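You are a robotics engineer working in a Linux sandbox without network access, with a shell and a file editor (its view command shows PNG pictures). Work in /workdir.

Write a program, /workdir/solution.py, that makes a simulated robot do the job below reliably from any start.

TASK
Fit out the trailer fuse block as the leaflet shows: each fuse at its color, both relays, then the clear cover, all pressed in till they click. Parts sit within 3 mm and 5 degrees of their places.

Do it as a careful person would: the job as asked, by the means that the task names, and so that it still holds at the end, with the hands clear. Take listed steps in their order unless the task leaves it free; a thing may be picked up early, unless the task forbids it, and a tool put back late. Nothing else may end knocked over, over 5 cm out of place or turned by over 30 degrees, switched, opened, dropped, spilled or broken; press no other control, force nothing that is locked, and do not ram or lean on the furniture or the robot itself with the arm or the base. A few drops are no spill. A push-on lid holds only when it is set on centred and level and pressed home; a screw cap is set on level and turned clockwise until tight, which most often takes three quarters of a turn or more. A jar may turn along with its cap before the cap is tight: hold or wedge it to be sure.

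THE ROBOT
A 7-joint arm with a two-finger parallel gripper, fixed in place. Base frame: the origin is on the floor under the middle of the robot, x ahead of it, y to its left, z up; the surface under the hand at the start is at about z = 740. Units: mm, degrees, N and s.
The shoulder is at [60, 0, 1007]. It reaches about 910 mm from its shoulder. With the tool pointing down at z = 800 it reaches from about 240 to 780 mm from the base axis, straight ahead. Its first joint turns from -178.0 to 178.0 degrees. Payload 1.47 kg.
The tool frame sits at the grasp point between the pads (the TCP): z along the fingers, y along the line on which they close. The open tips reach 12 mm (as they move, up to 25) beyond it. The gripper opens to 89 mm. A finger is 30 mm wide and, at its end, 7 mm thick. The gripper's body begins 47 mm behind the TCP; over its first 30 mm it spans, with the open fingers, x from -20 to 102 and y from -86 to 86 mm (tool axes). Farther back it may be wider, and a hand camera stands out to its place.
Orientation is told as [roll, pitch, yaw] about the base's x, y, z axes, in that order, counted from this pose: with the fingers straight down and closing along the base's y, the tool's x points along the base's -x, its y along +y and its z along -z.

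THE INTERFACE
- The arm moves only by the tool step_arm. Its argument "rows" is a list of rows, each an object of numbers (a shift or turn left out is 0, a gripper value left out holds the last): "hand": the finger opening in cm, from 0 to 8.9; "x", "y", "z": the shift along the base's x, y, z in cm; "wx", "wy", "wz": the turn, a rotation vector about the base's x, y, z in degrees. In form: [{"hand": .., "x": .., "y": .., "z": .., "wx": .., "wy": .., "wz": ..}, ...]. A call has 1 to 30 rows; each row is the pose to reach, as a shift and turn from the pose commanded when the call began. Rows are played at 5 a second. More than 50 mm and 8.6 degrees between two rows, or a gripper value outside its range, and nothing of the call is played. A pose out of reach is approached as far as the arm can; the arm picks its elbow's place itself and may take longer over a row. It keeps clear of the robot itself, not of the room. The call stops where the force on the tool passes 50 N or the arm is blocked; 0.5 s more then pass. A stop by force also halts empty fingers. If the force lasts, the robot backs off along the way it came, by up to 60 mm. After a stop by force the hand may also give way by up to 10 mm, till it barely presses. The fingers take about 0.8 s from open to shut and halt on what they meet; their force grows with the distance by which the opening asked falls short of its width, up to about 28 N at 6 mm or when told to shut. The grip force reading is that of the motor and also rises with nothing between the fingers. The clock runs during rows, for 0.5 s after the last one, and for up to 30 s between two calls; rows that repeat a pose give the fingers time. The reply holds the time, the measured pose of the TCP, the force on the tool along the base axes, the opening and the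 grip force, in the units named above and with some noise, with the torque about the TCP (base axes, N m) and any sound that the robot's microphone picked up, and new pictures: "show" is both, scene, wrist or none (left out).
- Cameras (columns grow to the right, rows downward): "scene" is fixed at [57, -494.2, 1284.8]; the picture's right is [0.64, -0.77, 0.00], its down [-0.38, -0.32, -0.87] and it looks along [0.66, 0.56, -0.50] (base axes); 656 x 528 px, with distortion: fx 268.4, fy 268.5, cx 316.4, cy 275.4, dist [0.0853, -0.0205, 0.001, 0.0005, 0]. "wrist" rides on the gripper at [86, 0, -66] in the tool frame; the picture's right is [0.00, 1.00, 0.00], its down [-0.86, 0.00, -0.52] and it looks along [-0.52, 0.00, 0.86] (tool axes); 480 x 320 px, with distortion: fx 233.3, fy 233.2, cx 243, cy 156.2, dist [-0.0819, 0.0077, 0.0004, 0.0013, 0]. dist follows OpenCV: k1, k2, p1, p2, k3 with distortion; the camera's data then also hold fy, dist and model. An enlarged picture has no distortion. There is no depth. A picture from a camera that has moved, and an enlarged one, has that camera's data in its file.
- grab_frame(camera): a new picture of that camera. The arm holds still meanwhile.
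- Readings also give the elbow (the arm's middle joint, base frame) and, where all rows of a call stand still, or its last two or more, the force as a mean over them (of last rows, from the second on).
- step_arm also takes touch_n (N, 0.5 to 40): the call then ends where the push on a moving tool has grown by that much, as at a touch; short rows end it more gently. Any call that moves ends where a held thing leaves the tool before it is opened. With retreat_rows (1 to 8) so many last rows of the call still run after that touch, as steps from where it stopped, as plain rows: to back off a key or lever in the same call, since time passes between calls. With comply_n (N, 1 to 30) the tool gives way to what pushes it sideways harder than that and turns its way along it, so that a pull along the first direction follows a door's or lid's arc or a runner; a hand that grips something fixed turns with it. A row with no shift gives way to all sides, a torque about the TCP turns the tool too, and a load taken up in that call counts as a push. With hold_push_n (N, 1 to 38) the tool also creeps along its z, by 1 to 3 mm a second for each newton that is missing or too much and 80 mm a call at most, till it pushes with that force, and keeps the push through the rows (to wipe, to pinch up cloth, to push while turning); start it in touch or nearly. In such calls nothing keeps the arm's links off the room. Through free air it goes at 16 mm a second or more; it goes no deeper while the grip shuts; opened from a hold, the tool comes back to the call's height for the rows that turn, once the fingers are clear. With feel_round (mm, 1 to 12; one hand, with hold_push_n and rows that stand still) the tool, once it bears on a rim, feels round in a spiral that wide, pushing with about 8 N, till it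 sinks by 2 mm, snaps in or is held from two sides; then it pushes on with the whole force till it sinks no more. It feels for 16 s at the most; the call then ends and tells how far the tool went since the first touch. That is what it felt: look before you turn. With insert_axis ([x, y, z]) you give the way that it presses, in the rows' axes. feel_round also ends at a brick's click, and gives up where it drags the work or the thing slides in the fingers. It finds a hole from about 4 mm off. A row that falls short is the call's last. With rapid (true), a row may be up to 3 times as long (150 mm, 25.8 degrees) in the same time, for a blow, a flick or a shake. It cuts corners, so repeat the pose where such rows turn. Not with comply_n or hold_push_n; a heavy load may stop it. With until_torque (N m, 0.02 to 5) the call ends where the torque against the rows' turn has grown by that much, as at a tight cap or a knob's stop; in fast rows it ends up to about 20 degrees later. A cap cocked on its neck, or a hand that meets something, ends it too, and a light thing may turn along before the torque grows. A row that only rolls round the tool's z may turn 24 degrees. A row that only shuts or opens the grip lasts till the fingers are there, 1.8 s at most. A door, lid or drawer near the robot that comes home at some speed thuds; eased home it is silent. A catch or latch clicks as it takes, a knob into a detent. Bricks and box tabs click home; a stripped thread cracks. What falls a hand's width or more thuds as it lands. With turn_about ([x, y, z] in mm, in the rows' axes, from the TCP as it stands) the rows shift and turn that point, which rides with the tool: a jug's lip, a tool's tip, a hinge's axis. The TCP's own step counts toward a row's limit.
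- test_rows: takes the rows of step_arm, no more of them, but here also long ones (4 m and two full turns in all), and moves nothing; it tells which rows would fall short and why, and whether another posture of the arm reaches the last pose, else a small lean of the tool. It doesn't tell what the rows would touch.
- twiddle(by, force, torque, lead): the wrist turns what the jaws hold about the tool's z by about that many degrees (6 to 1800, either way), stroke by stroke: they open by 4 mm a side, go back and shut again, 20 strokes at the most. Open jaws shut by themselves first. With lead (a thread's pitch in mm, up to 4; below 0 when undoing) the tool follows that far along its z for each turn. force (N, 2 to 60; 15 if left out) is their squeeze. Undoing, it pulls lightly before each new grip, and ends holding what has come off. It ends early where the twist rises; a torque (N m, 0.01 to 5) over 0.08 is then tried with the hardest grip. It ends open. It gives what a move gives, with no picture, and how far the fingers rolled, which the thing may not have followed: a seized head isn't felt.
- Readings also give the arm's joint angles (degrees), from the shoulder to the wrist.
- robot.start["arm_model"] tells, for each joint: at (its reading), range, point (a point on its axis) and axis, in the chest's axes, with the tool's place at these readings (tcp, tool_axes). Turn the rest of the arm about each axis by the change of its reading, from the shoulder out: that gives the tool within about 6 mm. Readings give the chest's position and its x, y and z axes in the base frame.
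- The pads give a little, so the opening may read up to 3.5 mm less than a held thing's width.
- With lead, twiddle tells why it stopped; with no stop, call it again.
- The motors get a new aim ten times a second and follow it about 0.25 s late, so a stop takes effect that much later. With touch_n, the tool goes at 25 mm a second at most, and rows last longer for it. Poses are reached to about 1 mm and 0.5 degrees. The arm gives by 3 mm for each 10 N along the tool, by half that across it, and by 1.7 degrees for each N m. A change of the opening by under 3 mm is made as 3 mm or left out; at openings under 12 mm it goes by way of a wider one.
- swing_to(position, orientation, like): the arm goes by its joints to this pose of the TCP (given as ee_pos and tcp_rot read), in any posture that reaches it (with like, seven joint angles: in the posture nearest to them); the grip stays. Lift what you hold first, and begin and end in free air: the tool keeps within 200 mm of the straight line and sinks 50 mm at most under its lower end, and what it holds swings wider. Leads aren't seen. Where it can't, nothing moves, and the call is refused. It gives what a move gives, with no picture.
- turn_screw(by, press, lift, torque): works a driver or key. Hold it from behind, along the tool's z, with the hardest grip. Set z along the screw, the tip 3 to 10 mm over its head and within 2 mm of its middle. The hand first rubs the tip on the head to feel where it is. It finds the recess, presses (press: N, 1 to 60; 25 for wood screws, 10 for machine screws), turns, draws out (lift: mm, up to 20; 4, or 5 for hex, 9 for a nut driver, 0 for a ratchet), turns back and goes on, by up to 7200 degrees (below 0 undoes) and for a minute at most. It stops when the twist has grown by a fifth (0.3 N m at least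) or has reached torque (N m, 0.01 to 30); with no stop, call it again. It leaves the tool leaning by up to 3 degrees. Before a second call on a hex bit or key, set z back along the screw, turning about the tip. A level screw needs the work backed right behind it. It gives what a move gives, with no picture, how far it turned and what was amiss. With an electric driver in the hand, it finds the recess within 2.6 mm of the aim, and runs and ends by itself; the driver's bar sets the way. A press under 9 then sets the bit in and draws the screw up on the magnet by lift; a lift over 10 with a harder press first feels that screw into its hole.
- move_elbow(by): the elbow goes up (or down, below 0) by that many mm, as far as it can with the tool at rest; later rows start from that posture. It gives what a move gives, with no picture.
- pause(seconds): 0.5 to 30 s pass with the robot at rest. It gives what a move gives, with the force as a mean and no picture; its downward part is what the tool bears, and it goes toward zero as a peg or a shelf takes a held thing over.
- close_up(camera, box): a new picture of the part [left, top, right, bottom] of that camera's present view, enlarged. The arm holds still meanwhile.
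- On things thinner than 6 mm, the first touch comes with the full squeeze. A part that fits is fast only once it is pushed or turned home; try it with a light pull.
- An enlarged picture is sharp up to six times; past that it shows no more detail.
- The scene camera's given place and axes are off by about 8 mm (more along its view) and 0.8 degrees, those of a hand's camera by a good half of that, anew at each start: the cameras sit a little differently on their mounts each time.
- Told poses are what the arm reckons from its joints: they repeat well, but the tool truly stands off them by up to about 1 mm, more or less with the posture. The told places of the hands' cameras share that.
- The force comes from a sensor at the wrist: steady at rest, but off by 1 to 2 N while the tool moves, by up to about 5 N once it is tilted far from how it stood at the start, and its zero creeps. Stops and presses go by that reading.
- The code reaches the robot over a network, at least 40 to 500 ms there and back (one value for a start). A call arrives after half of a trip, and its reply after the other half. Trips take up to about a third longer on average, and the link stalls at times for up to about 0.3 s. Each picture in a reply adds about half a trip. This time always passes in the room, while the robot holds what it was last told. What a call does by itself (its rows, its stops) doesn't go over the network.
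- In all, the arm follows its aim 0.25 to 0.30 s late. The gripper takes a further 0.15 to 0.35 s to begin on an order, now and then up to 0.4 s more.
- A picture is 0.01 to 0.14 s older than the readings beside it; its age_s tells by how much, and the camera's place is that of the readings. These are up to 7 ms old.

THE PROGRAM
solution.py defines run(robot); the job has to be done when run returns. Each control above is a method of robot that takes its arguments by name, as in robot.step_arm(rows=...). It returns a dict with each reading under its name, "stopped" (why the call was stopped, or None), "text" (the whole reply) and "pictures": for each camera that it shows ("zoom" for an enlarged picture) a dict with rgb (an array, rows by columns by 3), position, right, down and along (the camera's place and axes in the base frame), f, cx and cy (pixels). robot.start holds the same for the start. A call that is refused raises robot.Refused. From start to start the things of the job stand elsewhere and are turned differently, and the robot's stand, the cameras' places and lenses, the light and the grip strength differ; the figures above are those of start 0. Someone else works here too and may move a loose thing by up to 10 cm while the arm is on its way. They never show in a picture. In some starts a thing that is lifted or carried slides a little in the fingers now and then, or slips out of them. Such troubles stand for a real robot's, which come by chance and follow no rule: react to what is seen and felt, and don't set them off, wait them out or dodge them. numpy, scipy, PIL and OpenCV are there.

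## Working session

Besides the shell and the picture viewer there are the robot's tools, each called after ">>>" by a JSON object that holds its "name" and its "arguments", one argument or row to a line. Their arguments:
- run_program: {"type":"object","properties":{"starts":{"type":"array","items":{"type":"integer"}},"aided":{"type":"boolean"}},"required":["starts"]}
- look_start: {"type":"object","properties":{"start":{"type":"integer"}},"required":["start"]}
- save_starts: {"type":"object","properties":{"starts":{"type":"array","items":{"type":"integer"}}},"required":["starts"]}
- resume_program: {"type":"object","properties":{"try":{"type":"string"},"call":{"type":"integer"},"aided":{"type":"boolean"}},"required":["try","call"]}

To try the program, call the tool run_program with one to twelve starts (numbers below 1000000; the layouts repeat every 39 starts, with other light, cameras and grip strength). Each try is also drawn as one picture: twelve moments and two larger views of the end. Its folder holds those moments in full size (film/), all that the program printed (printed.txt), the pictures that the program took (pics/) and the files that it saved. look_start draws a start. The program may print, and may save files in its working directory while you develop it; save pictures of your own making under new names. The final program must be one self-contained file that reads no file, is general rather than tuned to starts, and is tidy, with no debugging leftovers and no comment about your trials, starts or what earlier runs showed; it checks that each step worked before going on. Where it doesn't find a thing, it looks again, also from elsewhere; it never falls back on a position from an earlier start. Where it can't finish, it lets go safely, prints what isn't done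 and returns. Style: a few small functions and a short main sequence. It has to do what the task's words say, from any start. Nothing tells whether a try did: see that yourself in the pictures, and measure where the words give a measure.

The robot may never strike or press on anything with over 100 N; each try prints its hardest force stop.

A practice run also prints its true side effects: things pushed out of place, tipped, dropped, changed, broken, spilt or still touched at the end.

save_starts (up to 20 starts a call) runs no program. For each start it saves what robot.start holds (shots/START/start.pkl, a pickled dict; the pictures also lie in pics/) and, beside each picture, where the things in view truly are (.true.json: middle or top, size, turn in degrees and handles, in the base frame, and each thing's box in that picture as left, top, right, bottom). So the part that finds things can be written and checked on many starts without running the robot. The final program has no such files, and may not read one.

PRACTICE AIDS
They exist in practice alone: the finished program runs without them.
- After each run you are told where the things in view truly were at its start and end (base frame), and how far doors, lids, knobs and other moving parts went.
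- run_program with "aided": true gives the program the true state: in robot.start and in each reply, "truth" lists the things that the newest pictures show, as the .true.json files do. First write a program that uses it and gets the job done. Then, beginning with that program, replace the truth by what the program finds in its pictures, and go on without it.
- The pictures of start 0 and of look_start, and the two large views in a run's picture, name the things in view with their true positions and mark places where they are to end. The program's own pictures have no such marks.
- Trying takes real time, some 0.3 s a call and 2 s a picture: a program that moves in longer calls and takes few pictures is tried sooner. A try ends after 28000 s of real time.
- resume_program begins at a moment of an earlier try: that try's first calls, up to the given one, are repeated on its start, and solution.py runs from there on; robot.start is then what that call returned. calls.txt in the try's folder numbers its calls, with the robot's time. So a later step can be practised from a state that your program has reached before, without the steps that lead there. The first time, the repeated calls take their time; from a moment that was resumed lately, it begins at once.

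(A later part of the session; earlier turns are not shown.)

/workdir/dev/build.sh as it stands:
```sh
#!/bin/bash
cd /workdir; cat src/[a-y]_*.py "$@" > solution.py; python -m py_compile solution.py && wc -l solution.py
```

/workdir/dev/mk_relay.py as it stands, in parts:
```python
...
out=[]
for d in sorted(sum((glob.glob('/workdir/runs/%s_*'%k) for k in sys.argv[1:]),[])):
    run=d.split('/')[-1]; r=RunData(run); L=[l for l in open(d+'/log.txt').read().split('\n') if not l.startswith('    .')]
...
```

```bash
cd /workdir; cat src/b_block.py src/c_vision.py src/d_find.py
```

```text
# ---------------------------------------------------------------- finding the block
# The block's frame lies on the table under the middle of its row of sockets:
# x points away from the label, y along the row toward the first fuse.

FUSE_ROWS = 91.8 - 24.0 * np.arange(5)
RELAY_ROWS = (-42.1, -85.0)
LABEL = np.array([[-40.8, row - 0.2, 24.9] for row in FUSE_ROWS])
BAR_TOP = 47.0


def block_boxes(block):
    spans = {"board": ((-61, 76), 137, 11), "wires": ((25, 68), 127, 24), "base": ((-52, 33), 117, 25),
             "bar": ((-26, 26), 111, BAR_TOP)}
    return {name: Box(block @ shift([(near + far) / 2, 0, top / 2]), (far - near, 2 * half, top))
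            for name, ((near, far), half, top) in spans.items()}


def block_pattern(scale):
    """A plain drawing of the block from above."""
    image = np.full((170, 300, 3), (180, 170, 155), np.uint8)
    patches = [((-62, 74), (-137, 137), (170, 130, 90)), ((-53, 32), (-117, 117), (55, 55, 60)),
               ((55, 66), (-125, 85), (50, 50, 50)), ((-52, -32), (-117, 117), (220, 220, 220))]
    patches += [((-50, -34), (row - 10, row + 10), (140, 120, 90)) for row in FUSE_ROWS]
    patches += [((-14, 14), (row - 4, row + 4), (95, 80, 50)) for row in FUSE_ROWS]
    patches += [((-14, 14), (row - 12, row + 12), (110, 90, 55)) for row in RELAY_ROWS]
    for (x0, x1), (y0, y1), colour in patches:
        image[round(85 + x0):round(85 + x1), round(150 + y0):round(150 + y1)] = colour
    return cv2.resize(image, None, fx=1 / scale, fy=1 / scale, interpolation=cv2.INTER_AREA)


def match_block(view, around, size, yaws, scale):
    """The pose near `around` at which the picture is most like the block, and how much so."""
    pattern, found = block_pattern(scale), []
    border = np.median(view.rgb, (0, 1)).tolist()
    for yaw in yaws:
        frame = around @ turn(yaw * Z)
        image = view.laid_flat(view.rgb, frame @ shift(28 * Z), (size, size), scale, border, cv2.INTER_LINEAR)
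        likeness = cv2.matchTemplate(image, pattern, cv2.TM_CCOEFF_NORMED)
        place = np.unravel_index(likeness.argmax(), likeness.shape)
        offset = (place + np.divide(pattern.shape[:2], 2)) * scale - size / 2
        found.append((likeness.max(), frame @ shift([*offset, 0])))
    return max(found, key=lambda match: match[0])


# ---------------------------------------------------------------- colours
# A tint is (red against blue, green against both) on a log scale, counted from the table's.

TINTS = {"table": [(0, 0)], "wood": [(0.42, 0.04), (0.72, 0.13)], "paper": [(-0.11, -0.025)],
         "relay": [(-0.21, -0.04)], "cover": [(-0.15, 0.017)], "purple": [(-0.3, -0.35)],
         "green": [(-0.3, 0.4)], "blue": [(-0.75, -0.1)], "red": [(0.6, -0.38), (1.1, -0.6)],
         "yellow": [(0.62, 0.22), (1.1, 0.42)], "orange": [(0.68, -0.07), (1.1, 0.03), (1.6, 0.17)]}
FUSE_COLOURS = ("green", "blue", "yellow", "red", "orange")


def blurred(image, sigma):
    return cv2.GaussianBlur(image, (0, 0), sigma)


def log_colours(view):
    return np.log(view.rgb.astype(np.float32) + 8)


def tints_of(view):
    """Each pixel's tint. Overexposed red and green are restored from the blue, which shows how bright the light is."""
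    red, green, blue = np.moveaxis(blurred(log_colours(view), 1.2), -1, 0)
    warmth, greenness = view.camera.table_tint
    around = cv2.medianBlur(view.rgb[..., 2].copy(), min(len(disc(view, 70)), 201))
    light = np.maximum(blue, np.log(around + 8.0))
    full_red = light + warmth + 0.33 * (light - blue)
    full_green = light + warmth / 2 + greenness + 0.15 * (light - blue)
    red, green = (np.where(seen > np.log(256), np.maximum(seen, full), seen)
                  for seen, full in ((red, full_red), (green, full_green)))
    return np.stack([red - blue - warmth, green - (red + blue) / 2 - greenness], -1)


def brightness_of(view):
    """Each pixel's brightness as a share of the table's."""
    grey = blurred(view.rgb.mean(-1), 1.2)
    return grey / max(np.median(grey), view.camera.table_grey)


def likeness(view, name):
    """How much each pixel has the tint `name` rather than another one, from 0 to 1."""
    warmth, greenness = np.moveaxis(tints_of(view), -1, 0)
    rivals = ("table", "wood") if name == "paper" else set(TINTS) - {name, "paper"}
    own, other = (np.min([np.hypot(warmth - a, 3.5 * (greenness - b)) for key in keys for a, b in TINTS[key]], 0)
                  for keys in ([name], rivals))
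    like = np.clip(0.5 + (other - own) / 0.12, 0, 1)
    if name in ("relay", "paper"):
        like *= np.clip((brightness_of(view) - 0.52) / 0.15, 0, 1)
    return like.astype(np.float32)


def silhouette(view, boxes):
    """The pixels that these boxes take up."""
    mask = np.zeros(view.rgb.shape[:2], np.uint8)
    for box in boxes:
        corners = np.clip(view.project(box.corners()), -20000, 20000).round().astype(np.int32)
        cv2.fillConvexPoly(mask, cv2.convexHull(corners), 1)
    return mask > 0


def disc(view, width):
    """A round brush that is `width` mm wide on the table."""
    side = int(width * view.focal / (view.pose[2, 3] - TABLE)) | 1
    return cv2.getStructuringElement(cv2.MORPH_ELLIPSE, (side, side))


def tidied(view, mask, gap, thinnest):
    """The mask with gaps of up to `gap` mm filled, and without what is thinner than `thinnest` mm."""
    closed = cv2.morphologyEx(mask.astype(np.uint8), cv2.MORPH_CLOSE, disc(view, gap))
    return cv2.morphologyEx(closed, cv2.MORPH_OPEN, disc(view, thinnest))


def blobs(view, name, height, widths, areas, hidden=()):
    """Middles of the patches of a tint whose area lies within `areas`, laid onto the level at `height`.

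    The pieces of a fuse that its print cuts in two count as one patch.
    """
    mask = tidied(view, (likeness(view, name) > 0.5) & ~silhouette(view, hidden), *widths)
    count, patches = cv2.connectedComponents(cv2.dilate(mask, disc(view, 1.4 * widths[0] * (name in FUSE_COLOURS))))
    middles = []
    for patch in range(1, count):
        outline = view.on_level(cv2.convexHull(cv2.findNonZero(mask * (patches == patch)))[:, 0], height)
        moments = cv2.moments(outline[:, :2].astype(np.float32))
        if areas[0] < moments["m00"] < areas[1]:
            middles.append(np.array([moments["m10"] / moments["m00"], moments["m01"] / moments["m00"], height]))
    return middles


def clutter(view, hidden, cleared):
    """A map of the heights of what is not bare table; `hidden` boxes block the sight, `cleared` ones count as gone."""
    ignored = silhouette(view, [*hidden, *cleared])
    things = (likeness(view, "table") < 0.25) & ~ignored
    heights = Room.WOOD * tidied(view, things, 1.5, 3)
    heights[tidied(view, things & (likeness(view, "wood") < 0.3), 3, 6) > 0] = Room.PARTS
    heights[silhouette(view, hidden)] = 255
    heights[silhouette(view, cleared)] = 0
    return view.laid_flat(heights, Room.MAP, Room.MAP_SIZE)


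def calibrate(camera, views, block):
    """Refines the block's pose and the camera's mounting by the label's coloured squares.

    Returns the pose and the colours in the order of the sockets.
    """
    sightings = []
    for view, colour in product(views, FUSE_COLOURS):
        for middle in blobs(view, colour, TABLE + LABEL[0, 2], (0.4, 0.8), (270, 430)):
            place = carry(inverse(block), middle)
            if abs(place[0] - LABEL[0, 0]) < 14 and LABEL[-1, 1] - 20 < place[1] < LABEL[0, 1] + 20:
                sightings.append((view, colour, view.project(middle), place[1]))
    rows = {colour: [row for _, seen, _, row in sightings if seen == colour] for colour in FUSE_COLOURS}
    if min(map(len, rows.values())) < 2:
        raise Setback("the label is not in clear view")
    colours = sorted(rows, key=lambda colour: -np.median(rows[colour]))

    def misfit(values):
        camera.correction = shift(values[:3]) @ turn(values[3:6])
        squares = carry(block @ flat_pose(*values[6:8], 0, values[8]), LABEL)
        errors = [(view.on_level(pixel, squares[0, 2]) - squares[colours.index(colour)])[:2]
                  for view, colour, pixel, _ in sightings]
        return np.r_[np.ravel(errors), values[:3] / 12, values[3:6] / 1.2]

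    values = least_squares(misfit, np.zeros(9), loss="soft_l1", f_scale=0.4).x
    if np.median(np.abs(misfit(values))) > 0.7:
        raise Setback("the label does not fit the block")
    return block @ flat_pose(*values[6:8], 0, values[8]), colours


# ---------------------------------------------------------------- fitting shapes to pictures

class Shape:
    """A box, with blades below it, as points along its edges. Its frame is at the box's middle."""

    def __init__(self, size, blades=(), blade_width=0.0, blade_length=0.0, clear=False):
        self.size, self.blade_length, self.clear = np.array(size, float), blade_length, clear
        half, edges = self.size / 2, []
        for axis, first, second in product(range(3), (-1, 1), (-1, 1)):
            along, one, other = np.roll(np.eye(3), -axis, 0) * [[1], [first], [second]]
            count = int(np.ceil(9 * half[axis] / half.max()))
            for share in (np.arange(count) + 0.5) / count * 1.8 - 0.9:
                edges.append([(share * along + one + other) * half, along, one, other])
        for (x, y), side in product(blades, (-0.5, 0.5)):
            for share in (0.2, 0.45, 0.7):
                edges.append([[x + side * blade_width, y, -half[2] - share * blade_length], Z, 0 * Z, 0 * Z])
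            edges.append([[x + side * 2, y, -half[2] - blade_length], X, 0 * Z, 0 * Z])
        self.points, self.along, *self.faces = np.array(edges, float).transpose(1, 0, 2)
        self.is_blade = norm(self.faces[0]) == 0
        tips = [[x + side * blade_width, y, -half[2] - blade_length] for x, y in blades for side in (-0.5, 0.5)]
        self.corners = np.vstack([Box(np.eye(4), size).corners(), *tips])

    def hull(self, pose, margin=0.0):
        """A box round the whole thing."""
        return Box(pose @ shift(-self.blade_length / 2 * Z), self.size + self.blade_length * Z + 2 * margin)

    def seen_from(self, eyes):
        """How well each edge point shows from each eye, and whether it lies on the outline."""
        sight = unit(eyes[:, None] - self.points)
        one, other = ((sight * face).sum(-1) for face in self.faces)
        outline = one * other < 0
        weight = np.where(outline, 1, np.clip(np.minimum(one, other) / 0.3, 0.5 * self.clear, 0.6))
        rays, starts = sight[:, self.is_blade] + 1e-9, self.points[self.is_blade]
        near, far = (-self.size / 2 - starts) / rays, (self.size / 2 - starts) / rays
        weight[:, self.is_blade] = np.maximum(np.minimum(near, far).max(-1), 0) > np.maximum(near, far).min(-1)
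        return weight * np.sqrt(1 - np.minimum((sight * self.along).sum(-1) ** 2, 1)), outline


FUSE = Shape((29.2, 8.9, 21.6), grid((-8, 8), [0]), 8.0, 12.7)
RELAY = Shape((30.0, 24.0, 27.0), grid((-8.5, 8.5), (-6.8, 6.8)), 6.3, 11.0)
COVER = Shape((59.0, 227.0, 51.0), clear=True)
SHEET = Shape((1.0, 420.0, 297.0))
ON_TABLE, UPRIGHT, FREELY = (1, 1, 0, 0, 0, 1), (1, 1, 1, 0, 0, 1), (1,) * 6


def edge_field(view, like, sigma):
    """Per pixel: the edge's strength as a doubled-angle vector, and the slope of the likeness."""
    image = blurred(np.dstack([log_colours(view), like]), sigma)
    down, right = (2.5 * sigma * slope for slope in np.gradient(image, axis=(0, 1)))
    doubled = np.stack([(right ** 2 - down ** 2)[..., :3].sum(-1), 2 * (right * down)[..., :3].sum(-1)], -1)
    step = np.sqrt(norm(doubled))[..., None] + 1e-6
    return np.dstack([doubled / (step * (step + 0.2)), right[..., 3], down[..., 3]]).astype(np.float32)


def agreement(shape, poses, view, field):
    """For each pose: the support that the picture gives its edges, and how much of them is in view."""
    relative = inverse(view.pose) @ poses
    weight, outline = shape.seen_from(-np.einsum("nij,ni->nj", relative[:, :3, :3], relative[:, :3, 3]))
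    points, along = carry(relative, shape.points), shape.along @ np.swapaxes(relative[:, :3, :3], 1, 2)
    spots = points[..., :2] / np.maximum(points[..., 2:], 1)
    normal = unit(along[..., :2] - spots * along[..., 2:])[..., ::-1] * (1, -1)
    inward = np.sign((normal * (relative[:, None, :2, 3] / relative[:, None, 2:3, 3] - spots)).sum(-1))
    pixels = (view.centre + view.focal * spots).astype(np.float32)
    weight *= (np.abs(pixels / view.rgb.shape[1::-1] - 0.5) < 0.495).all(-1)
    values = cv2.remap(field, pixels, None, cv2.INTER_LINEAR)
    nx, ny = np.moveaxis(normal, -1, 0)
    edge = np.maximum(values[..., 0] * (nx * nx - ny * ny) + values[..., 1] * 2 * nx * ny, 0)
    colour = outline * inward * (values[..., 2] * nx + values[..., 3] * ny)
    return (weight * (edge + 0.5 * colour)).sum(1), weight.sum(1)


def fit(shape, tint, views, poses, freedom, scales, axes=np.eye(3)):
    """Moves each of `poses` till the shape's edges lie on the pictures' edges, from coarse to fine.

    `freedom` tells which shifts and turns along `axes` are allowed. Returns the best pose and its quality.
    """
    poses, likes = np.reshape(poses, (-1, 4, 4)), [likeness(view, tint) for view in views]
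    steps = np.array(freedom) * np.repeat([1, 130 / shape.size.max()], 3)

    def moved(start, change):
        result = turn(change[:, 3:] @ axes.T) @ start
        result[:, :3, 3] = start[:, :3, 3] + change[:, :3] @ axes.T
        return result

    def scores(candidates):
        support, shown = np.sum([agreement(shape, candidates, *pair) for pair in zip(views, fields)], 0)
        return support - 0.3 * shown, support / (shown + 5)

    for scale in scales:
        sigmas = [max(1, scale * view.focal / norm((view.pose - poses[0])[:3, 3])) for view in views]
        fields = [edge_field(*parts) for parts in zip(views, likes, sigmas)]
        for spread in scale * np.geomspace(1.3, 0.4, 8):
            change = RANDOM.normal(0, spread, (len(poses), 32, 6)) * steps
            score = scores(moved(np.repeat(poses, 32, 0), change.reshape(-1, 6)))[0].reshape(-1, 32)
            best = np.argsort(-score, 1)[:, :5, None]
            poses = moved(poses, np.take_along_axis(change, best, 1).mean(1))
        poses = poses[np.argsort(-scores(poses)[0])[:max(3, len(poses) // 3)]]
    return poses[0], scores(poses[:1])[1][0]


# ---------------------------------------------------------------- finding the loose things

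LYING, ON_EDGE, ON_HEAD = turn(90 * X), turn(90 * Y), turn(180 * X)
STANCES = (LYING, 360), (ON_EDGE, 360), (np.eye(4), 180), (ON_HEAD, 180)


def resting(shape, pose):
    """The pose moved up or down till the shape touches the table."""
    return shift((TABLE - carry(pose, shape.corners)[:, 2].min()) * Z) @ pose


def lies_on_table(shape, pose, tolerance):
    return abs((resting(shape, pose) - pose)[2, 3]) < tolerance


def meeting_point(views, points):
    """The place nearest to the rays from each view through its point."""
    eyes = np.array([view.pose[:3, 3] for view in views])
    rays = unit(np.array(points) - eyes)
    across = np.eye(3) - rays[:, :, None] * rays[:, None, :]
    return np.linalg.solve(across.sum(0), np.einsum("nij,nj->i", across, eyes))


def fit_level(shape, tint, views, pose):
    """Fits once more; what is nearly level, or nearly on the table, is taken to be exactly so."""
    axis = pose[:3, np.abs(pose[2, :3]).argmax()]
    tilt = np.degrees(np.cross(axis * np.sign(axis[2]), Z))
    levelled, freedom = pose_of((turn(tilt) @ pose)[:3, :3], pose[:3, 3]), FREELY
    if norm(tilt) < 9 and norm(carry(levelled, shape.corners) - carry(pose, shape.corners)).max() < 7:
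        pose, freedom = levelled, UPRIGHT
        if lies_on_table(shape, pose, 4.5):
            pose, freedom = resting(shape, pose), ON_TABLE
    return fit(shape, tint, views, pose, freedom, (0.8, 0.4))


def fit_part(shape, tint, views, middle):
    """The pose of a fuse or relay near `middle`, however it lies, and the fit's quality: zero in a wrong colour."""
    starts = [flat_pose(*middle, yaw) @ stance for stance, arc in STANCES for yaw in range(0, arc, 30)]
    pose = fit(shape, tint, views, starts, FREELY, (3, 1.6, 0.8))[0]
    starts = [pose @ turn(yaw * Z) @ stance for stance, arc in STANCES for yaw in range(0, arc, 90)]
    pose, quality = fit_level(shape, tint, views, fit(shape, tint, views, starts, FREELY, (1, 0.7, 0.4))[0])
    shares = [cv2.mean(likeness(view, tint), np.uint8(silhouette(view, [Box(pose, shape.size)])))[0] for view in views]
    return pose, quality * (max(shares) > 0.35 if shape is FUSE else np.median(shares) > 0.45)


def seen_through(views, pose):
    """How warm in tint the middle of the cover is, and how bright the darkest that shows through it."""
    pixels = [np.zeros((1, 2))]
    for view in views:
        grey = blurred(view.rgb.mean(-1), 1.2)
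        middle = silhouette(view, [Box(pose, (20, 190, 20))])
        pixels.append(np.dstack([tints_of(view)[..., 0], grey / np.median(grey)])[middle])
    warmth, brightness = np.vstack(pixels).T
    return np.median(warmth), np.percentile(brightness, 10)


def fit_cover(views, middle):
    """The pose of the cover near `middle`, whichever way up it is, and the quality of the fit.

    Its top looks bluer than its open side does, and nothing seen through it is black.
    """
    starts = [flat_pose(*middle[:2], TABLE + height, yaw) @ turn(pitch * X) @ shift(along * Y)
              for height, pitch in ((25.5, 0), (60, 0), (60, 20), (60, -20))
              for yaw, along in grid(range(0, 180, 15), (0, 60, -60))]
    rough, fits = fit(COVER, "cover", views, starts, UPRIGHT, (9, 6, 4))[0], []
    for stance in (np.eye(4), ON_EDGE):
        starts = [rough @ stance @ shift(along * Y) @ turn(roll * Y)
                  for along, roll in grid((0, 20, -20), (0, 25, -25))]
        fits.append(fit_level(COVER, "cover", views, fit(COVER, "cover", views, starts, FREELY, (4, 2.5, 1.5, 0.8))[0]))
    pose, quality = max(fits, key=lambda found: found[1])
    warmth, darkest = seen_through(views, pose)
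    if warmth > -0.1:
        pose = fits[0][0] @ ON_HEAD
    return pose, quality * (warmth < 0.2 and darkest > 0.4)


def fit_leaflet(views, block):
    """A box that holds the leaflet, which stands behind the block and leans back, and the quality of the fit."""
    starts = [block @ flat_pose(x, y, 132, yaw) @ turn(27 * Y)
              for x, y, yaw in grid((190, 245, 300), range(-240, 241, 80), (-16, 0, 16))]
    sheet, quality = fit(SHEET, "paper", views, starts, ON_TABLE, (20, 10, 5, 2.5))
    return Box(sheet @ shift(72 * X), (150, 426, 303)), quality
```

```bash
cd /workdir; awk 'length>120 {print FILENAME": "FNR": "length}' src/*.py; rm -rf dev/src_bak_055; cp -r src dev/src_bak_055; dev/build.sh; python -m pyflakes solution.py 2>&1 | head; grep -n "open(\|pickle\|truth\|import " solution.py; python - <<'EOF'
import ast,re
src=open('/workdir/solution.py').read()
t=ast.parse(src)
names=[n.name for n in ast.walk(t) if isinstance(n,(ast.FunctionDef,ast.ClassDef))]
for n in t.body:
    if isinstance(n,ast.Assign):
        names+= [x.id for tg in n.targets for x in ast.walk(tg) if isinstance(x,ast.Name)]
print('unused:',[n for n in names if len(re.findall(r'\b'+n+r'\b',src))<2])
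EOF
```

```text
1457 solution.py
python3.13: No module named pyflakes
5:from contextlib import suppress
6:from dataclasses import dataclass
7:from itertools import islice, product
9:import cv2
10:import numpy as np
11:from scipy.optimize import least_squares
12:from scipy.spatial.transform import Rotation
unused: []
```

>>> {"name": "run_program", "arguments": {
  "starts": [200,201,202,203,204,205,206,207,208,209,210,211]
}}

```text
start 200: the program ran to its end; ended at 1114 s after 635 calls; force stops 0; side effects: none; picture: runs/056_start200/film.png
truly, at the start (base frame, mm): red fuse middle [421.0, 288.0, 744.0], turned 155.0 degrees; yellow fuse middle [769.0, 306.0, 744.0], turned -97.0 degrees; green fuse middle [520.0, 197.0, 744.0], turned 77.0 degrees; orange fuse middle [537.0, 118.0, 744.0], turned -11.0 degrees; blue fuse middle [646.0, 152.0, 744.0], turned 180.0 degrees; relay middle [647.0, -221.0, 752.0], turned -176.0 degrees; relay middle [541.0, -375.0, 752.0], turned -10.0 degrees; fuse block cover middle [788.0, -347.0, 765.0], turned 67.0 degrees; relay holder middle [555.0, -280.0, 750.0], turned -90.0 degrees
truly, at the end (base frame, mm): red fuse middle [580.0, -20.0, 786.0], turned -90.0 degrees; yellow fuse middle [581.0, 4.0, 786.0], turned -90.0 degrees; green fuse middle [580.0, 52.0, 785.0], turned 90.0 degrees; orange fuse middle [580.0, -44.0, 785.0], turned -90.0 degrees; blue fuse middle [580.0, 28.0, 786.0], turned -90.0 degrees; relay middle [580.0, -82.0, 789.0], turned -90.0 degrees; relay middle [580.0, -125.0, 789.0], turned -90.0 degrees; fuse block cover middle [580.0, -40.0, 790.0], turned -90.0 degrees; leaflet middle [786.0, 18.0, 873.0], turned -90.0 degrees; relay holder middle [555.0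, -280.0, 750.0], turned -90.0 degrees; fuse holder middle [590.0, 250.0, 750.0], turned -90.0 degrees; purple fuse middle [590.0, 268.0, 765.0], turned -90.0 degrees
The fuse block is fitted out.

start 201: the program ran to its end; ended at 946 s after 569 calls; force stops 2, the hardest at 55 N; side effects: none; picture: runs/056_start201/film.png
truly, at the start (base frame, mm): red fuse middle [270.0, 449.0, 744.0], turned 75.0 degrees; yellow fuse middle [184.0, 593.0, 744.0], turned -6.0 degrees; green fuse middle [301.0, 392.0, 744.0], turned -40.0 degrees; orange fuse middle [362.0, 330.0, 744.0], turned -115.0 degrees; blue fuse middle [372.0, 518.0, 744.0], turned -20.0 degrees; relay middle [568.0, 243.0, 752.0], turned -124.0 degrees; relay middle [533.0, 127.0, 752.0], turned 179.0 degrees; fuse block cover middle [865.0, 200.0, 765.0], turned -52.0 degrees; relay holder middle [732.0, 194.0, 750.0], turned -45.0 degrees
truly, at the end (base frame, mm): red fuse middle [566.0, 396.0, 785.0], turned -45.0 degrees; yellow fuse middle [549.0, 413.0, 785.0], turned -45.0 degrees; green fuse middle [515.0, 447.0, 786.0], turned 135.0 degrees; orange fuse middle [583.0, 379.0, 785.0], turned -45.0 degrees; blue fuse middle [532.0, 430.0, 785.0], turned -45.0 degrees; relay middle [640.0, 322.0, 789.0], turned -45.0 degrees; relay middle [610.0, 352.0, 789.0], turned 135.0 degrees; fuse block cover middle [580.0, 382.0, 790.0], turned 135.0 degrees; relay holder middle [732.0, 194.0, 750.0], turned -45.0 degrees; leaflet middle [824.0, 576.0, 873.0], turned -59.0 degrees; fuse holder middle [382.0, 594.0, 750.0], turned -45.0 degrees; purple fuse middle [369.0, 606.0, 765.0], turned -45.0 degrees
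The fuse block is fitted out.

start 202: the program ran to its end; ended at 1055 s after 564 calls; force stops 3, the hardest at 50 N; side effects: none; picture: runs/056_start202/film.png
truly, at the start (base frame, mm): red fuse middle [755.0, 192.0, 744.0], turned 89.0 degrees; yellow fuse middle [655.0, 68.0, 744.0], turned -179.0 degrees; green fuse middle [540.0, 82.0, 765.0], turned -90.0 degrees; orange fuse middle [303.0, 21.0, 744.0], turned -74.0 degrees; blue fuse middle [476.0, -6.0, 744.0], turned -138.0 degrees; relay middle [623.0, -421.0, 752.0], turned -113.0 degrees; relay middle [449.0, -549.0, 752.0], turned 120.0 degrees; fuse block cover middle [691.0, -545.0, 765.0], turned 3.0 degrees; purple fuse middle [540.0, 117.0, 765.0], turned -90.0 degrees; fuse holder middle [540.0, 100.0, 750.0], turned -90.0 degrees
truly, at the end (base frame, mm): red fuse middle [530.0, -170.0, 785.0], turned -90.0 degrees; yellow fuse middle [530.0, -146.0, 786.0], turned -90.0 degrees; green fuse middle [530.0, -98.0, 785.0], turned -90.0 degrees; orange fuse middle [531.0, -194.0, 786.0], turned -90.0 degrees; blue fuse middle [530.0, -122.0, 786.0], turned -90.0 degrees; relay middle [530.0, -232.0, 789.0], turned -90.0 degrees; relay middle [530.0, -275.0, 789.0], turned -90.0 degrees; fuse block cover middle [530.0, -190.0, 790.0], turned 90.0 degrees; relay holder middle [505.0, -430.0, 750.0], turned -90.0 degrees; leaflet middle [835.0, -89.0, 873.0], turned -87.0 degrees; fuse holder middle [540.0, 100.0, 750.0], turned -90.0 degrees; purple fuse middle [540.0, 118.0, 765.0], turned -90.0 degrees
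The fuse block is fitted out.

start 203: the program ran to its end; ended at 1290 s after 682 calls; force stops 3, the hardest at 64 N; side effects: none; picture: runs/056_start203/film.png
truly, at the start (base frame, mm): red fuse middle [357.0, 89.0, 744.0], turned -78.0 degrees; yellow fuse middle [481.0, 113.0, 744.0], turned 43.0 degrees; green fuse middle [537.0, 52.0, 744.0], turned 78.0 degrees; orange fuse middle [542.0, -47.0, 750.0], turned 98.0 degrees; blue fuse middle [358.0, -45.0, 744.0], turned 152.0 degrees; relay middle [375.0, -349.0, 752.0], turned -35.0 degrees; relay middle [346.0, -416.0, 752.0], turned 34.0 degrees; fuse block cover middle [621.0, -509.0, 765.0], turned -79.0 degrees; purple fuse middle [575.0, 134.0, 765.0], turned -78.0 degrees; fuse holder middle [579.0, 117.0, 750.0], turned -78.0 degrees
truly, at the end (base frame, mm): red fuse middle [530.0, -170.0, 785.0], turned -90.0 degrees; yellow fuse middle [530.0, -146.0, 786.0], turned -90.0 degrees; green fuse middle [530.0, -98.0, 786.0], turned -90.0 degrees; orange fuse middle [530.0, -194.0, 785.0], turned -90.0 degrees; blue fuse middle [530.0, -122.0, 785.0], turned -90.0 degrees; relay middle [530.0, -232.0, 789.0], turned -90.0 degrees; relay middle [530.0, -275.0, 789.0], turned 90.0 degrees; fuse block cover middle [530.0, -190.0, 790.0], turned -90.0 degrees; relay holder middle [505.0, -430.0, 750.0], turned -90.0 degrees; leaflet middle [791.0, -310.0, 873.0], turned -91.0 degrees; fuse holder middle [579.0, 117.0, 750.0], turned -78.0 degrees; purple fuse middle [575.0, 134.0, 765.0], turned -78.0 degrees
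The fuse block is fitted out.

start 204: the program ran to its end; ended at 1226 s after 627 calls; force stops 1, the hardest at 50 N; side effects: none; picture: runs/056_start204/film.png
truly, at the start (base frame, mm): red fuse middle [541.0, 435.0, 744.0], turned -137.0 degrees; yellow fuse middle [607.0, 273.0, 744.0], turned -19.0 degrees; green fuse middle [467.0, 279.0, 744.0], turned -9.0 degrees; orange fuse middle [665.0, 205.0, 744.0], turned 72.0 degrees; blue fuse middle [661.0, 131.0, 744.0], turned 155.0 degrees; relay middle [678.0, -243.0, 752.0], turned -129.0 degrees; relay middle [552.0, -412.0, 752.0], turned -134.0 degrees; fuse block cover middle [739.0, -394.0, 765.0], turned -129.0 degrees; purple fuse middle [525.0, 254.0, 765.0], turned -118.0 degrees; fuse holder middle [517.0, 238.0, 750.0], turned -118.0 degrees
truly, at the end (base frame, mm): red fuse middle [580.0, -20.0, 785.0], turned -90.0 degrees; yellow fuse middle [580.0, 4.0, 785.0], turned -90.0 degrees; green fuse middle [581.0, 52.0, 786.0], turned -90.0 degrees; orange fuse middle [580.0, -44.0, 786.0], turned -90.0 degrees; blue fuse middle [580.0, 28.0, 786.0], turned -90.0 degrees; relay middle [580.0, -82.0, 789.0], turned -90.0 degrees; relay middle [580.0, -125.0, 789.0], turned -90.0 degrees; fuse block cover middle [580.0, -40.0, 790.0], turned 90.0 degrees; relay holder middle [555.0, -280.0, 750.0], turned -90.0 degrees; fuse holder middle [517.0, 238.0, 750.0], turned -118.0 degrees; purple fuse middle [525.0, 254.0, 765.0], turned -118.0 degrees; leaflet middle [902.0, -20.0, 873.0], turned -106.0 degrees
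yellow fuse: the fingers stand 0 mm apart
The fuse block is fitted out.

start 205: the program ran to its end; ended at 953 s after 511 calls; force stops 0; side effects: none; picture: runs/056_start205/film.png
truly, at the start (base frame, mm): red fuse middle [429.0, 317.0, 744.0], turned 29.0 degrees; yellow fuse middle [514.0, 426.0, 744.0], turned -2.0 degrees; green fuse middle [440.0, 164.0, 744.0], turned 68.0 degrees; orange fuse middle [499.0, 186.0, 744.0], turned 165.0 degrees; blue fuse middle [662.0, 152.0, 744.0], turned 143.0 degrees; relay middle [628.0, -188.0, 757.0], turned -95.0 degrees; relay middle [597.0, -398.0, 752.0], turned 37.0 degrees; fuse block cover middle [687.0, -344.0, 765.0], turned -89.0 degrees; relay holder middle [555.0, -280.0, 750.0], turned -90.0 degrees
truly, at the end (base frame, mm): red fuse middle [580.0, -20.0, 785.0], turned -90.0 degrees; yellow fuse middle [580.0, 4.0, 785.0], turned -90.0 degrees; green fuse middle [580.0, 52.0, 786.0], turned 90.0 degrees; orange fuse middle [580.0, -44.0, 786.0], turned -90.0 degrees; blue fuse middle [580.0, 28.0, 785.0], turned -90.0 degrees; relay middle [580.0, -82.0, 789.0], turned -90.0 degrees; relay middle [580.0, -125.0, 789.0], turned 90.0 degrees; fuse block cover middle [580.0, -40.0, 790.0], turned -90.0 degrees; relay holder middle [555.0, -280.0, 750.0], turned -90.0 degrees; leaflet middle [882.0, 39.0, 873.0], turned -71.0 degrees; fuse holder middle [590.0, 250.0, 750.0], turned -90.0 degrees; purple fuse middle [590.0, 268.0, 765.0], turned -90.0 degrees
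The fuse block is fitted out.

start 206: the program ran to its end; ended at 1284 s after 791 calls; force stops 1, the hardest at 50 N; side effects: none; picture: runs/056_start206/film.png
truly, at the start (base frame, mm): red fuse middle [432.0, 162.0, 744.0], turned 27.0 degrees; yellow fuse middle [454.0, 253.0, 744.0], turned 69.0 degrees; green fuse middle [364.0, -22.0, 744.0], turned -157.0 degrees; orange fuse middle [570.0, -5.0, 765.0], turned -99.0 degrees; blue fuse middle [479.0, -44.0, 744.0], turned 19.0 degrees; relay middle [496.0, -410.0, 752.0], turned 178.0 degrees; relay middle [376.0, -455.0, 752.0], turned 125.0 degrees; fuse block cover middle [689.0, -518.0, 765.0], turned -95.0 degrees; relay holder middle [400.0, -379.0, 750.0], turned -69.0 degrees
truly, at the end (base frame, mm): red fuse middle [530.0, -220.0, 786.0], turned -90.0 degrees; yellow fuse middle [531.0, -196.0, 786.0], turned 90.0 degrees; green fuse middle [530.0, -148.0, 785.0], turned -90.0 degrees; orange fuse middle [530.0, -244.0, 785.0], turned -90.0 degrees; blue fuse middle [530.0, -172.0, 785.0], turned -90.0 degrees; relay middle [531.0, -282.0, 789.0], turned -90.0 degrees; relay middle [530.0, -325.0, 789.0], turned 90.0 degrees; fuse block cover middle [530.0, -240.0, 790.0], turned -90.0 degrees; relay holder middle [400.0, -379.0, 750.0], turned -69.0 degrees; fuse holder middle [578.0, 47.0, 750.0], turned -99.0 degrees; leaflet middle [832.0, -119.0, 873.0], turned -104.0 degrees; purple fuse middle [581.0, 64.0, 765.0], turned -99.0 degrees
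green fuse: the fingers stand 0 mm apart
blue fuse: the held thing left the tool; the commanded pose is now the measured one
blue fuse: the held thing left the tool; the commanded pose is now the measured one
yellow fuse: the held thing left the tool; the commanded pose is now the measured one
The fuse block is fitted out.

start 207: the program ran to its end; ended at 1064 s after 552 calls; force stops 2, the hardest at 50 N; side effects: none; picture: runs/056_start207/film.png
truly, at the start (base frame, mm): red fuse middle [406.0, 142.0, 744.0], turned 38.0 degrees; yellow fuse middle [470.0, 238.0, 744.0], turned 33.0 degrees; green fuse middle [433.0, 48.0, 744.0], turned 150.0 degrees; orange fuse middle [518.0, 184.0, 744.0], turned -87.0 degrees; blue fuse middle [494.0, 111.0, 744.0], turned -78.0 degrees; relay middle [408.0, -215.0, 752.0], turned -78.0 degrees; relay middle [394.0, -347.0, 752.0], turned 128.0 degrees; fuse block cover middle [644.0, -353.0, 765.0], turned -90.0 degrees; relay holder middle [555.0, -330.0, 750.0], turned -90.0 degrees
truly, at the end (base frame, mm): red fuse middle [581.0, -70.0, 785.0], turned -90.0 degrees; yellow fuse middle [580.0, -46.0, 786.0], turned -90.0 degrees; green fuse middle [580.0, 2.0, 785.0], turned -90.0 degrees; orange fuse middle [580.0, -94.0, 785.0], turned -90.0 degrees; blue fuse middle [580.0, -22.0, 785.0], turned -90.0 degrees; relay middle [580.0, -132.0, 789.0], turned -90.0 degrees; relay middle [580.0, -175.0, 789.0], turned -90.0 degrees; fuse block cover middle [580.0, -90.0, 790.0], turned -90.0 degrees; leaflet middle [847.0, -116.0, 873.0], turned -73.0 degrees; relay holder middle [555.0, -330.0, 750.0], turned -90.0 degrees; fuse holder middle [590.0, 200.0, 750.0], turned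 -90.0 degrees; purple fuse middle [590.0, 218.0, 765.0], turned -90.0 degrees
The fuse block is fitted out.

start 208: the program ran to its end; ended at 1149 s after 665 calls; force stops 0; side effects: none; picture: runs/056_start208/film.png
truly, at the start (base frame, mm): red fuse middle [385.0, 121.0, 744.0], turned -101.0 degrees; yellow fuse middle [527.0, 369.0, 744.0], turned -112.0 degrees; green fuse middle [466.0, 112.0, 744.0], turned 87.0 degrees; orange fuse middle [676.0, 120.0, 744.0], turned 124.0 degrees; blue fuse middle [653.0, 19.0, 744.0], turned -97.0 degrees; relay middle [661.0, -128.0, 752.0], turned 155.0 degrees; relay middle [426.0, -279.0, 752.0], turned -16.0 degrees; fuse block cover middle [676.0, -398.0, 765.0], turned -6.0 degrees; purple fuse middle [540.0, 218.0, 765.0], turned -90.0 degrees; fuse holder middle [540.0, 200.0, 750.0], turned -90.0 degrees
truly, at the end (base frame, mm): red fuse middle [531.0, -70.0, 786.0], turned -90.0 degrees; yellow fuse middle [531.0, -46.0, 786.0], turned -90.0 degrees; green fuse middle [530.0, 2.0, 785.0], turned -90.0 degrees; orange fuse middle [530.0, -94.0, 786.0], turned -90.0 degrees; blue fuse middle [530.0, -22.0, 786.0], turned -90.0 degrees; relay middle [530.0, -132.0, 789.0], turned -90.0 degrees; relay middle [530.0, -175.0, 789.0], turned -90.0 degrees; fuse block cover middle [530.0, -90.0, 790.0], turned 90.0 degrees; relay holder middle [505.0, -330.0, 750.0], turned -90.0 degrees; fuse holder middle [540.0, 200.0, 750.0], turned -90.0 degrees; leaflet middle [850.0, -37.0, 873.0], turned -91.0 degrees; purple fuse middle [540.0, 218.0, 765.0], turned -90.0 degrees
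green fuse: the fingers stand 0 mm apart
orange fuse: the held thing left the tool; the commanded pose is now the measured one
The fuse block is fitted out.

start 209: the program ran to its end; ended at 1281 s after 614 calls; force stops 0; side effects: none; picture: runs/056_start209/film.png
truly, at the start (base frame, mm): red fuse middle [484.0, 307.0, 744.0], turned 10.0 degrees; yellow fuse middle [542.0, 276.0, 744.0], turned -62.0 degrees; green fuse middle [343.0, 102.0, 744.0], turned 45.0 degrees; orange fuse middle [604.0, 52.0, 744.0], turned -174.0 degrees; blue fuse middle [386.0, -15.0, 744.0], turned 34.0 degrees; relay middle [437.0, -300.0, 752.0], turned -156.0 degrees; relay middle [409.0, -395.0, 752.0], turned 29.0 degrees; fuse block cover middle [801.0, -427.0, 765.0], turned 179.0 degrees; purple fuse middle [540.0, 168.0, 765.0], turned -90.0 degrees; fuse holder middle [540.0, 150.0, 750.0], turned -90.0 degrees; leaflet middle [805.0, -93.0, 873.0], turned -106.0 degrees
truly, at the end (base frame, mm): red fuse middle [531.0, -120.0, 786.0], turned -90.0 degrees; yellow fuse middle [530.0, -96.0, 785.0], turned -90.0 degrees; green fuse middle [530.0, -48.0, 785.0], turned -90.0 degrees; orange fuse middle [530.0, -144.0, 785.0], turned -90.0 degrees; blue fuse middle [530.0, -72.0, 785.0], turned -90.0 degrees; relay middle [531.0, -182.0, 789.0], turned -90.0 degrees; relay middle [530.0, -225.0, 789.0], turned -90.0 degrees; fuse block cover middle [530.0, -140.0, 790.0], turned -90.0 degrees; relay holder middle [505.0, -380.0, 750.0], turned -90.0 degrees; leaflet middle [805.0, -93.0, 873.0], turned -106.0 degrees; fuse holder middle [540.0, 150.0, 750.0], turned -90.0 degrees; purple fuse middle [540.0, 168.0, 765.0], turned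 -90.0 degrees
green fuse: the fingers stand 0 mm apart
The fuse block is fitted out.

start 210: the program ran to its end; ended at 1070 s after 563 calls; force stops 2, the hardest at 50 N; side effects: none; picture: runs/056_start210/film.png
truly, at the start (base frame, mm): red fuse middle [340.0, 73.0, 744.0], turned 19.0 degrees; yellow fuse middle [673.0, 279.0, 744.0], turned 73.0 degrees; green fuse middle [632.0, 146.0, 744.0], turned -7.0 degrees; orange fuse middle [406.0, 48.0, 744.0], turned -55.0 degrees; blue fuse middle [642.0, 105.0, 744.0], turned 93.0 degrees; relay middle [414.0, -348.0, 752.0], turned 35.0 degrees; relay middle [342.0, -431.0, 752.0], turned 3.0 degrees; fuse block cover middle [773.0, -412.0, 765.0], turned -93.0 degrees; relay holder middle [505.0, -380.0, 750.0], turned -90.0 degrees
truly, at the end (base frame, mm): red fuse middle [530.0, -120.0, 786.0], turned -90.0 degrees; yellow fuse middle [530.0, -96.0, 785.0], turned -90.0 degrees; green fuse middle [530.0, -48.0, 786.0], turned -90.0 degrees; orange fuse middle [530.0, -144.0, 785.0], turned -90.0 degrees; blue fuse middle [530.0, -72.0, 785.0], turned -90.0 degrees; relay middle [530.0, -182.0, 789.0], turned -90.0 degrees; relay middle [530.0, -225.0, 789.0], turned -90.0 degrees; fuse block cover middle [530.0, -140.0, 790.0], turned 90.0 degrees; relay holder middle [505.0, -380.0, 750.0], turned -90.0 degrees; leaflet middle [803.0, -8.0, 873.0], turned -84.0 degrees; fuse holder middle [540.0, 150.0, 750.0], turned -90.0 degrees; purple fuse middle [540.0, 168.0, 765.0], turned -90.0 degrees
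The fuse block is fitted out.

start 211: the program ran to its end; ended at 1075 s after 566 calls; force stops 0; side effects: none; picture: runs/056_start211/film.png
truly, at the start (base frame, mm): red fuse middle [419.0, 548.0, 744.0], turned -78.0 degrees; yellow fuse middle [504.0, 484.0, 744.0], turned -80.0 degrees; green fuse middle [441.0, 307.0, 744.0], turned -2.0 degrees; orange fuse middle [592.0, 332.0, 765.0], turned -113.0 degrees; blue fuse middle [535.0, 355.0, 744.0], turned 139.0 degrees; relay middle [390.0, -23.0, 752.0], turned -151.0 degrees; relay middle [512.0, -200.0, 752.0], turned 127.0 degrees; fuse block cover middle [649.0, -166.0, 765.0], turned 120.0 degrees
truly, at the end (base frame, mm): red fuse middle [530.0, 130.0, 786.0], turned -90.0 degrees; yellow fuse middle [530.0, 154.0, 785.0], turned -90.0 degrees; green fuse middle [530.0, 202.0, 785.0], turned -90.0 degrees; orange fuse middle [530.0, 106.0, 785.0], turned -90.0 degrees; blue fuse middle [530.0, 178.0, 786.0], turned -90.0 degrees; relay middle [530.0, 25.0, 789.0], turned -90.0 degrees; relay middle [530.0, 68.0, 789.0], turned -90.0 degrees; fuse block cover middle [530.0, 110.0, 790.0], turned 90.0 degrees; relay holder middle [431.0, -94.0, 750.0], turned -92.0 degrees; fuse holder middle [613.0, 380.0, 750.0], turned -113.0 degrees; leaflet middle [861.0, 83.0, 873.0], turned -88.0 degrees
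The fuse block is fitted out.
```

```bash
cd /workdir; cp solution.py dev/solution_056.py; cat > dev/ends.py <<'EOF'
import sys,glob,cv2,numpy as np
ims=[]
for d in sorted(glob.glob('/workdir/runs/%s_*'%sys.argv[1])):
    im=cv2.imread(d+'/film.png'); h,w=im.shape[:2]
    a=cv2.resize(im[600:,:640],(480,300),interpolation=cv2.INTER_AREA)
    cv2.putText(a,d.split('start')[-1],(2,22),0,0.7,(0,255,255),2); ims.append(a)
while len(ims)%3: ims.append(0*ims[0])
cv2.imwrite('/workdir/dev/ends.png',np.vstack([np.hstack(ims[i:i+3]) for i in range(0,len(ims),3)]))
EOF
python dev/ends.py 056
```

```text
(no output)
```

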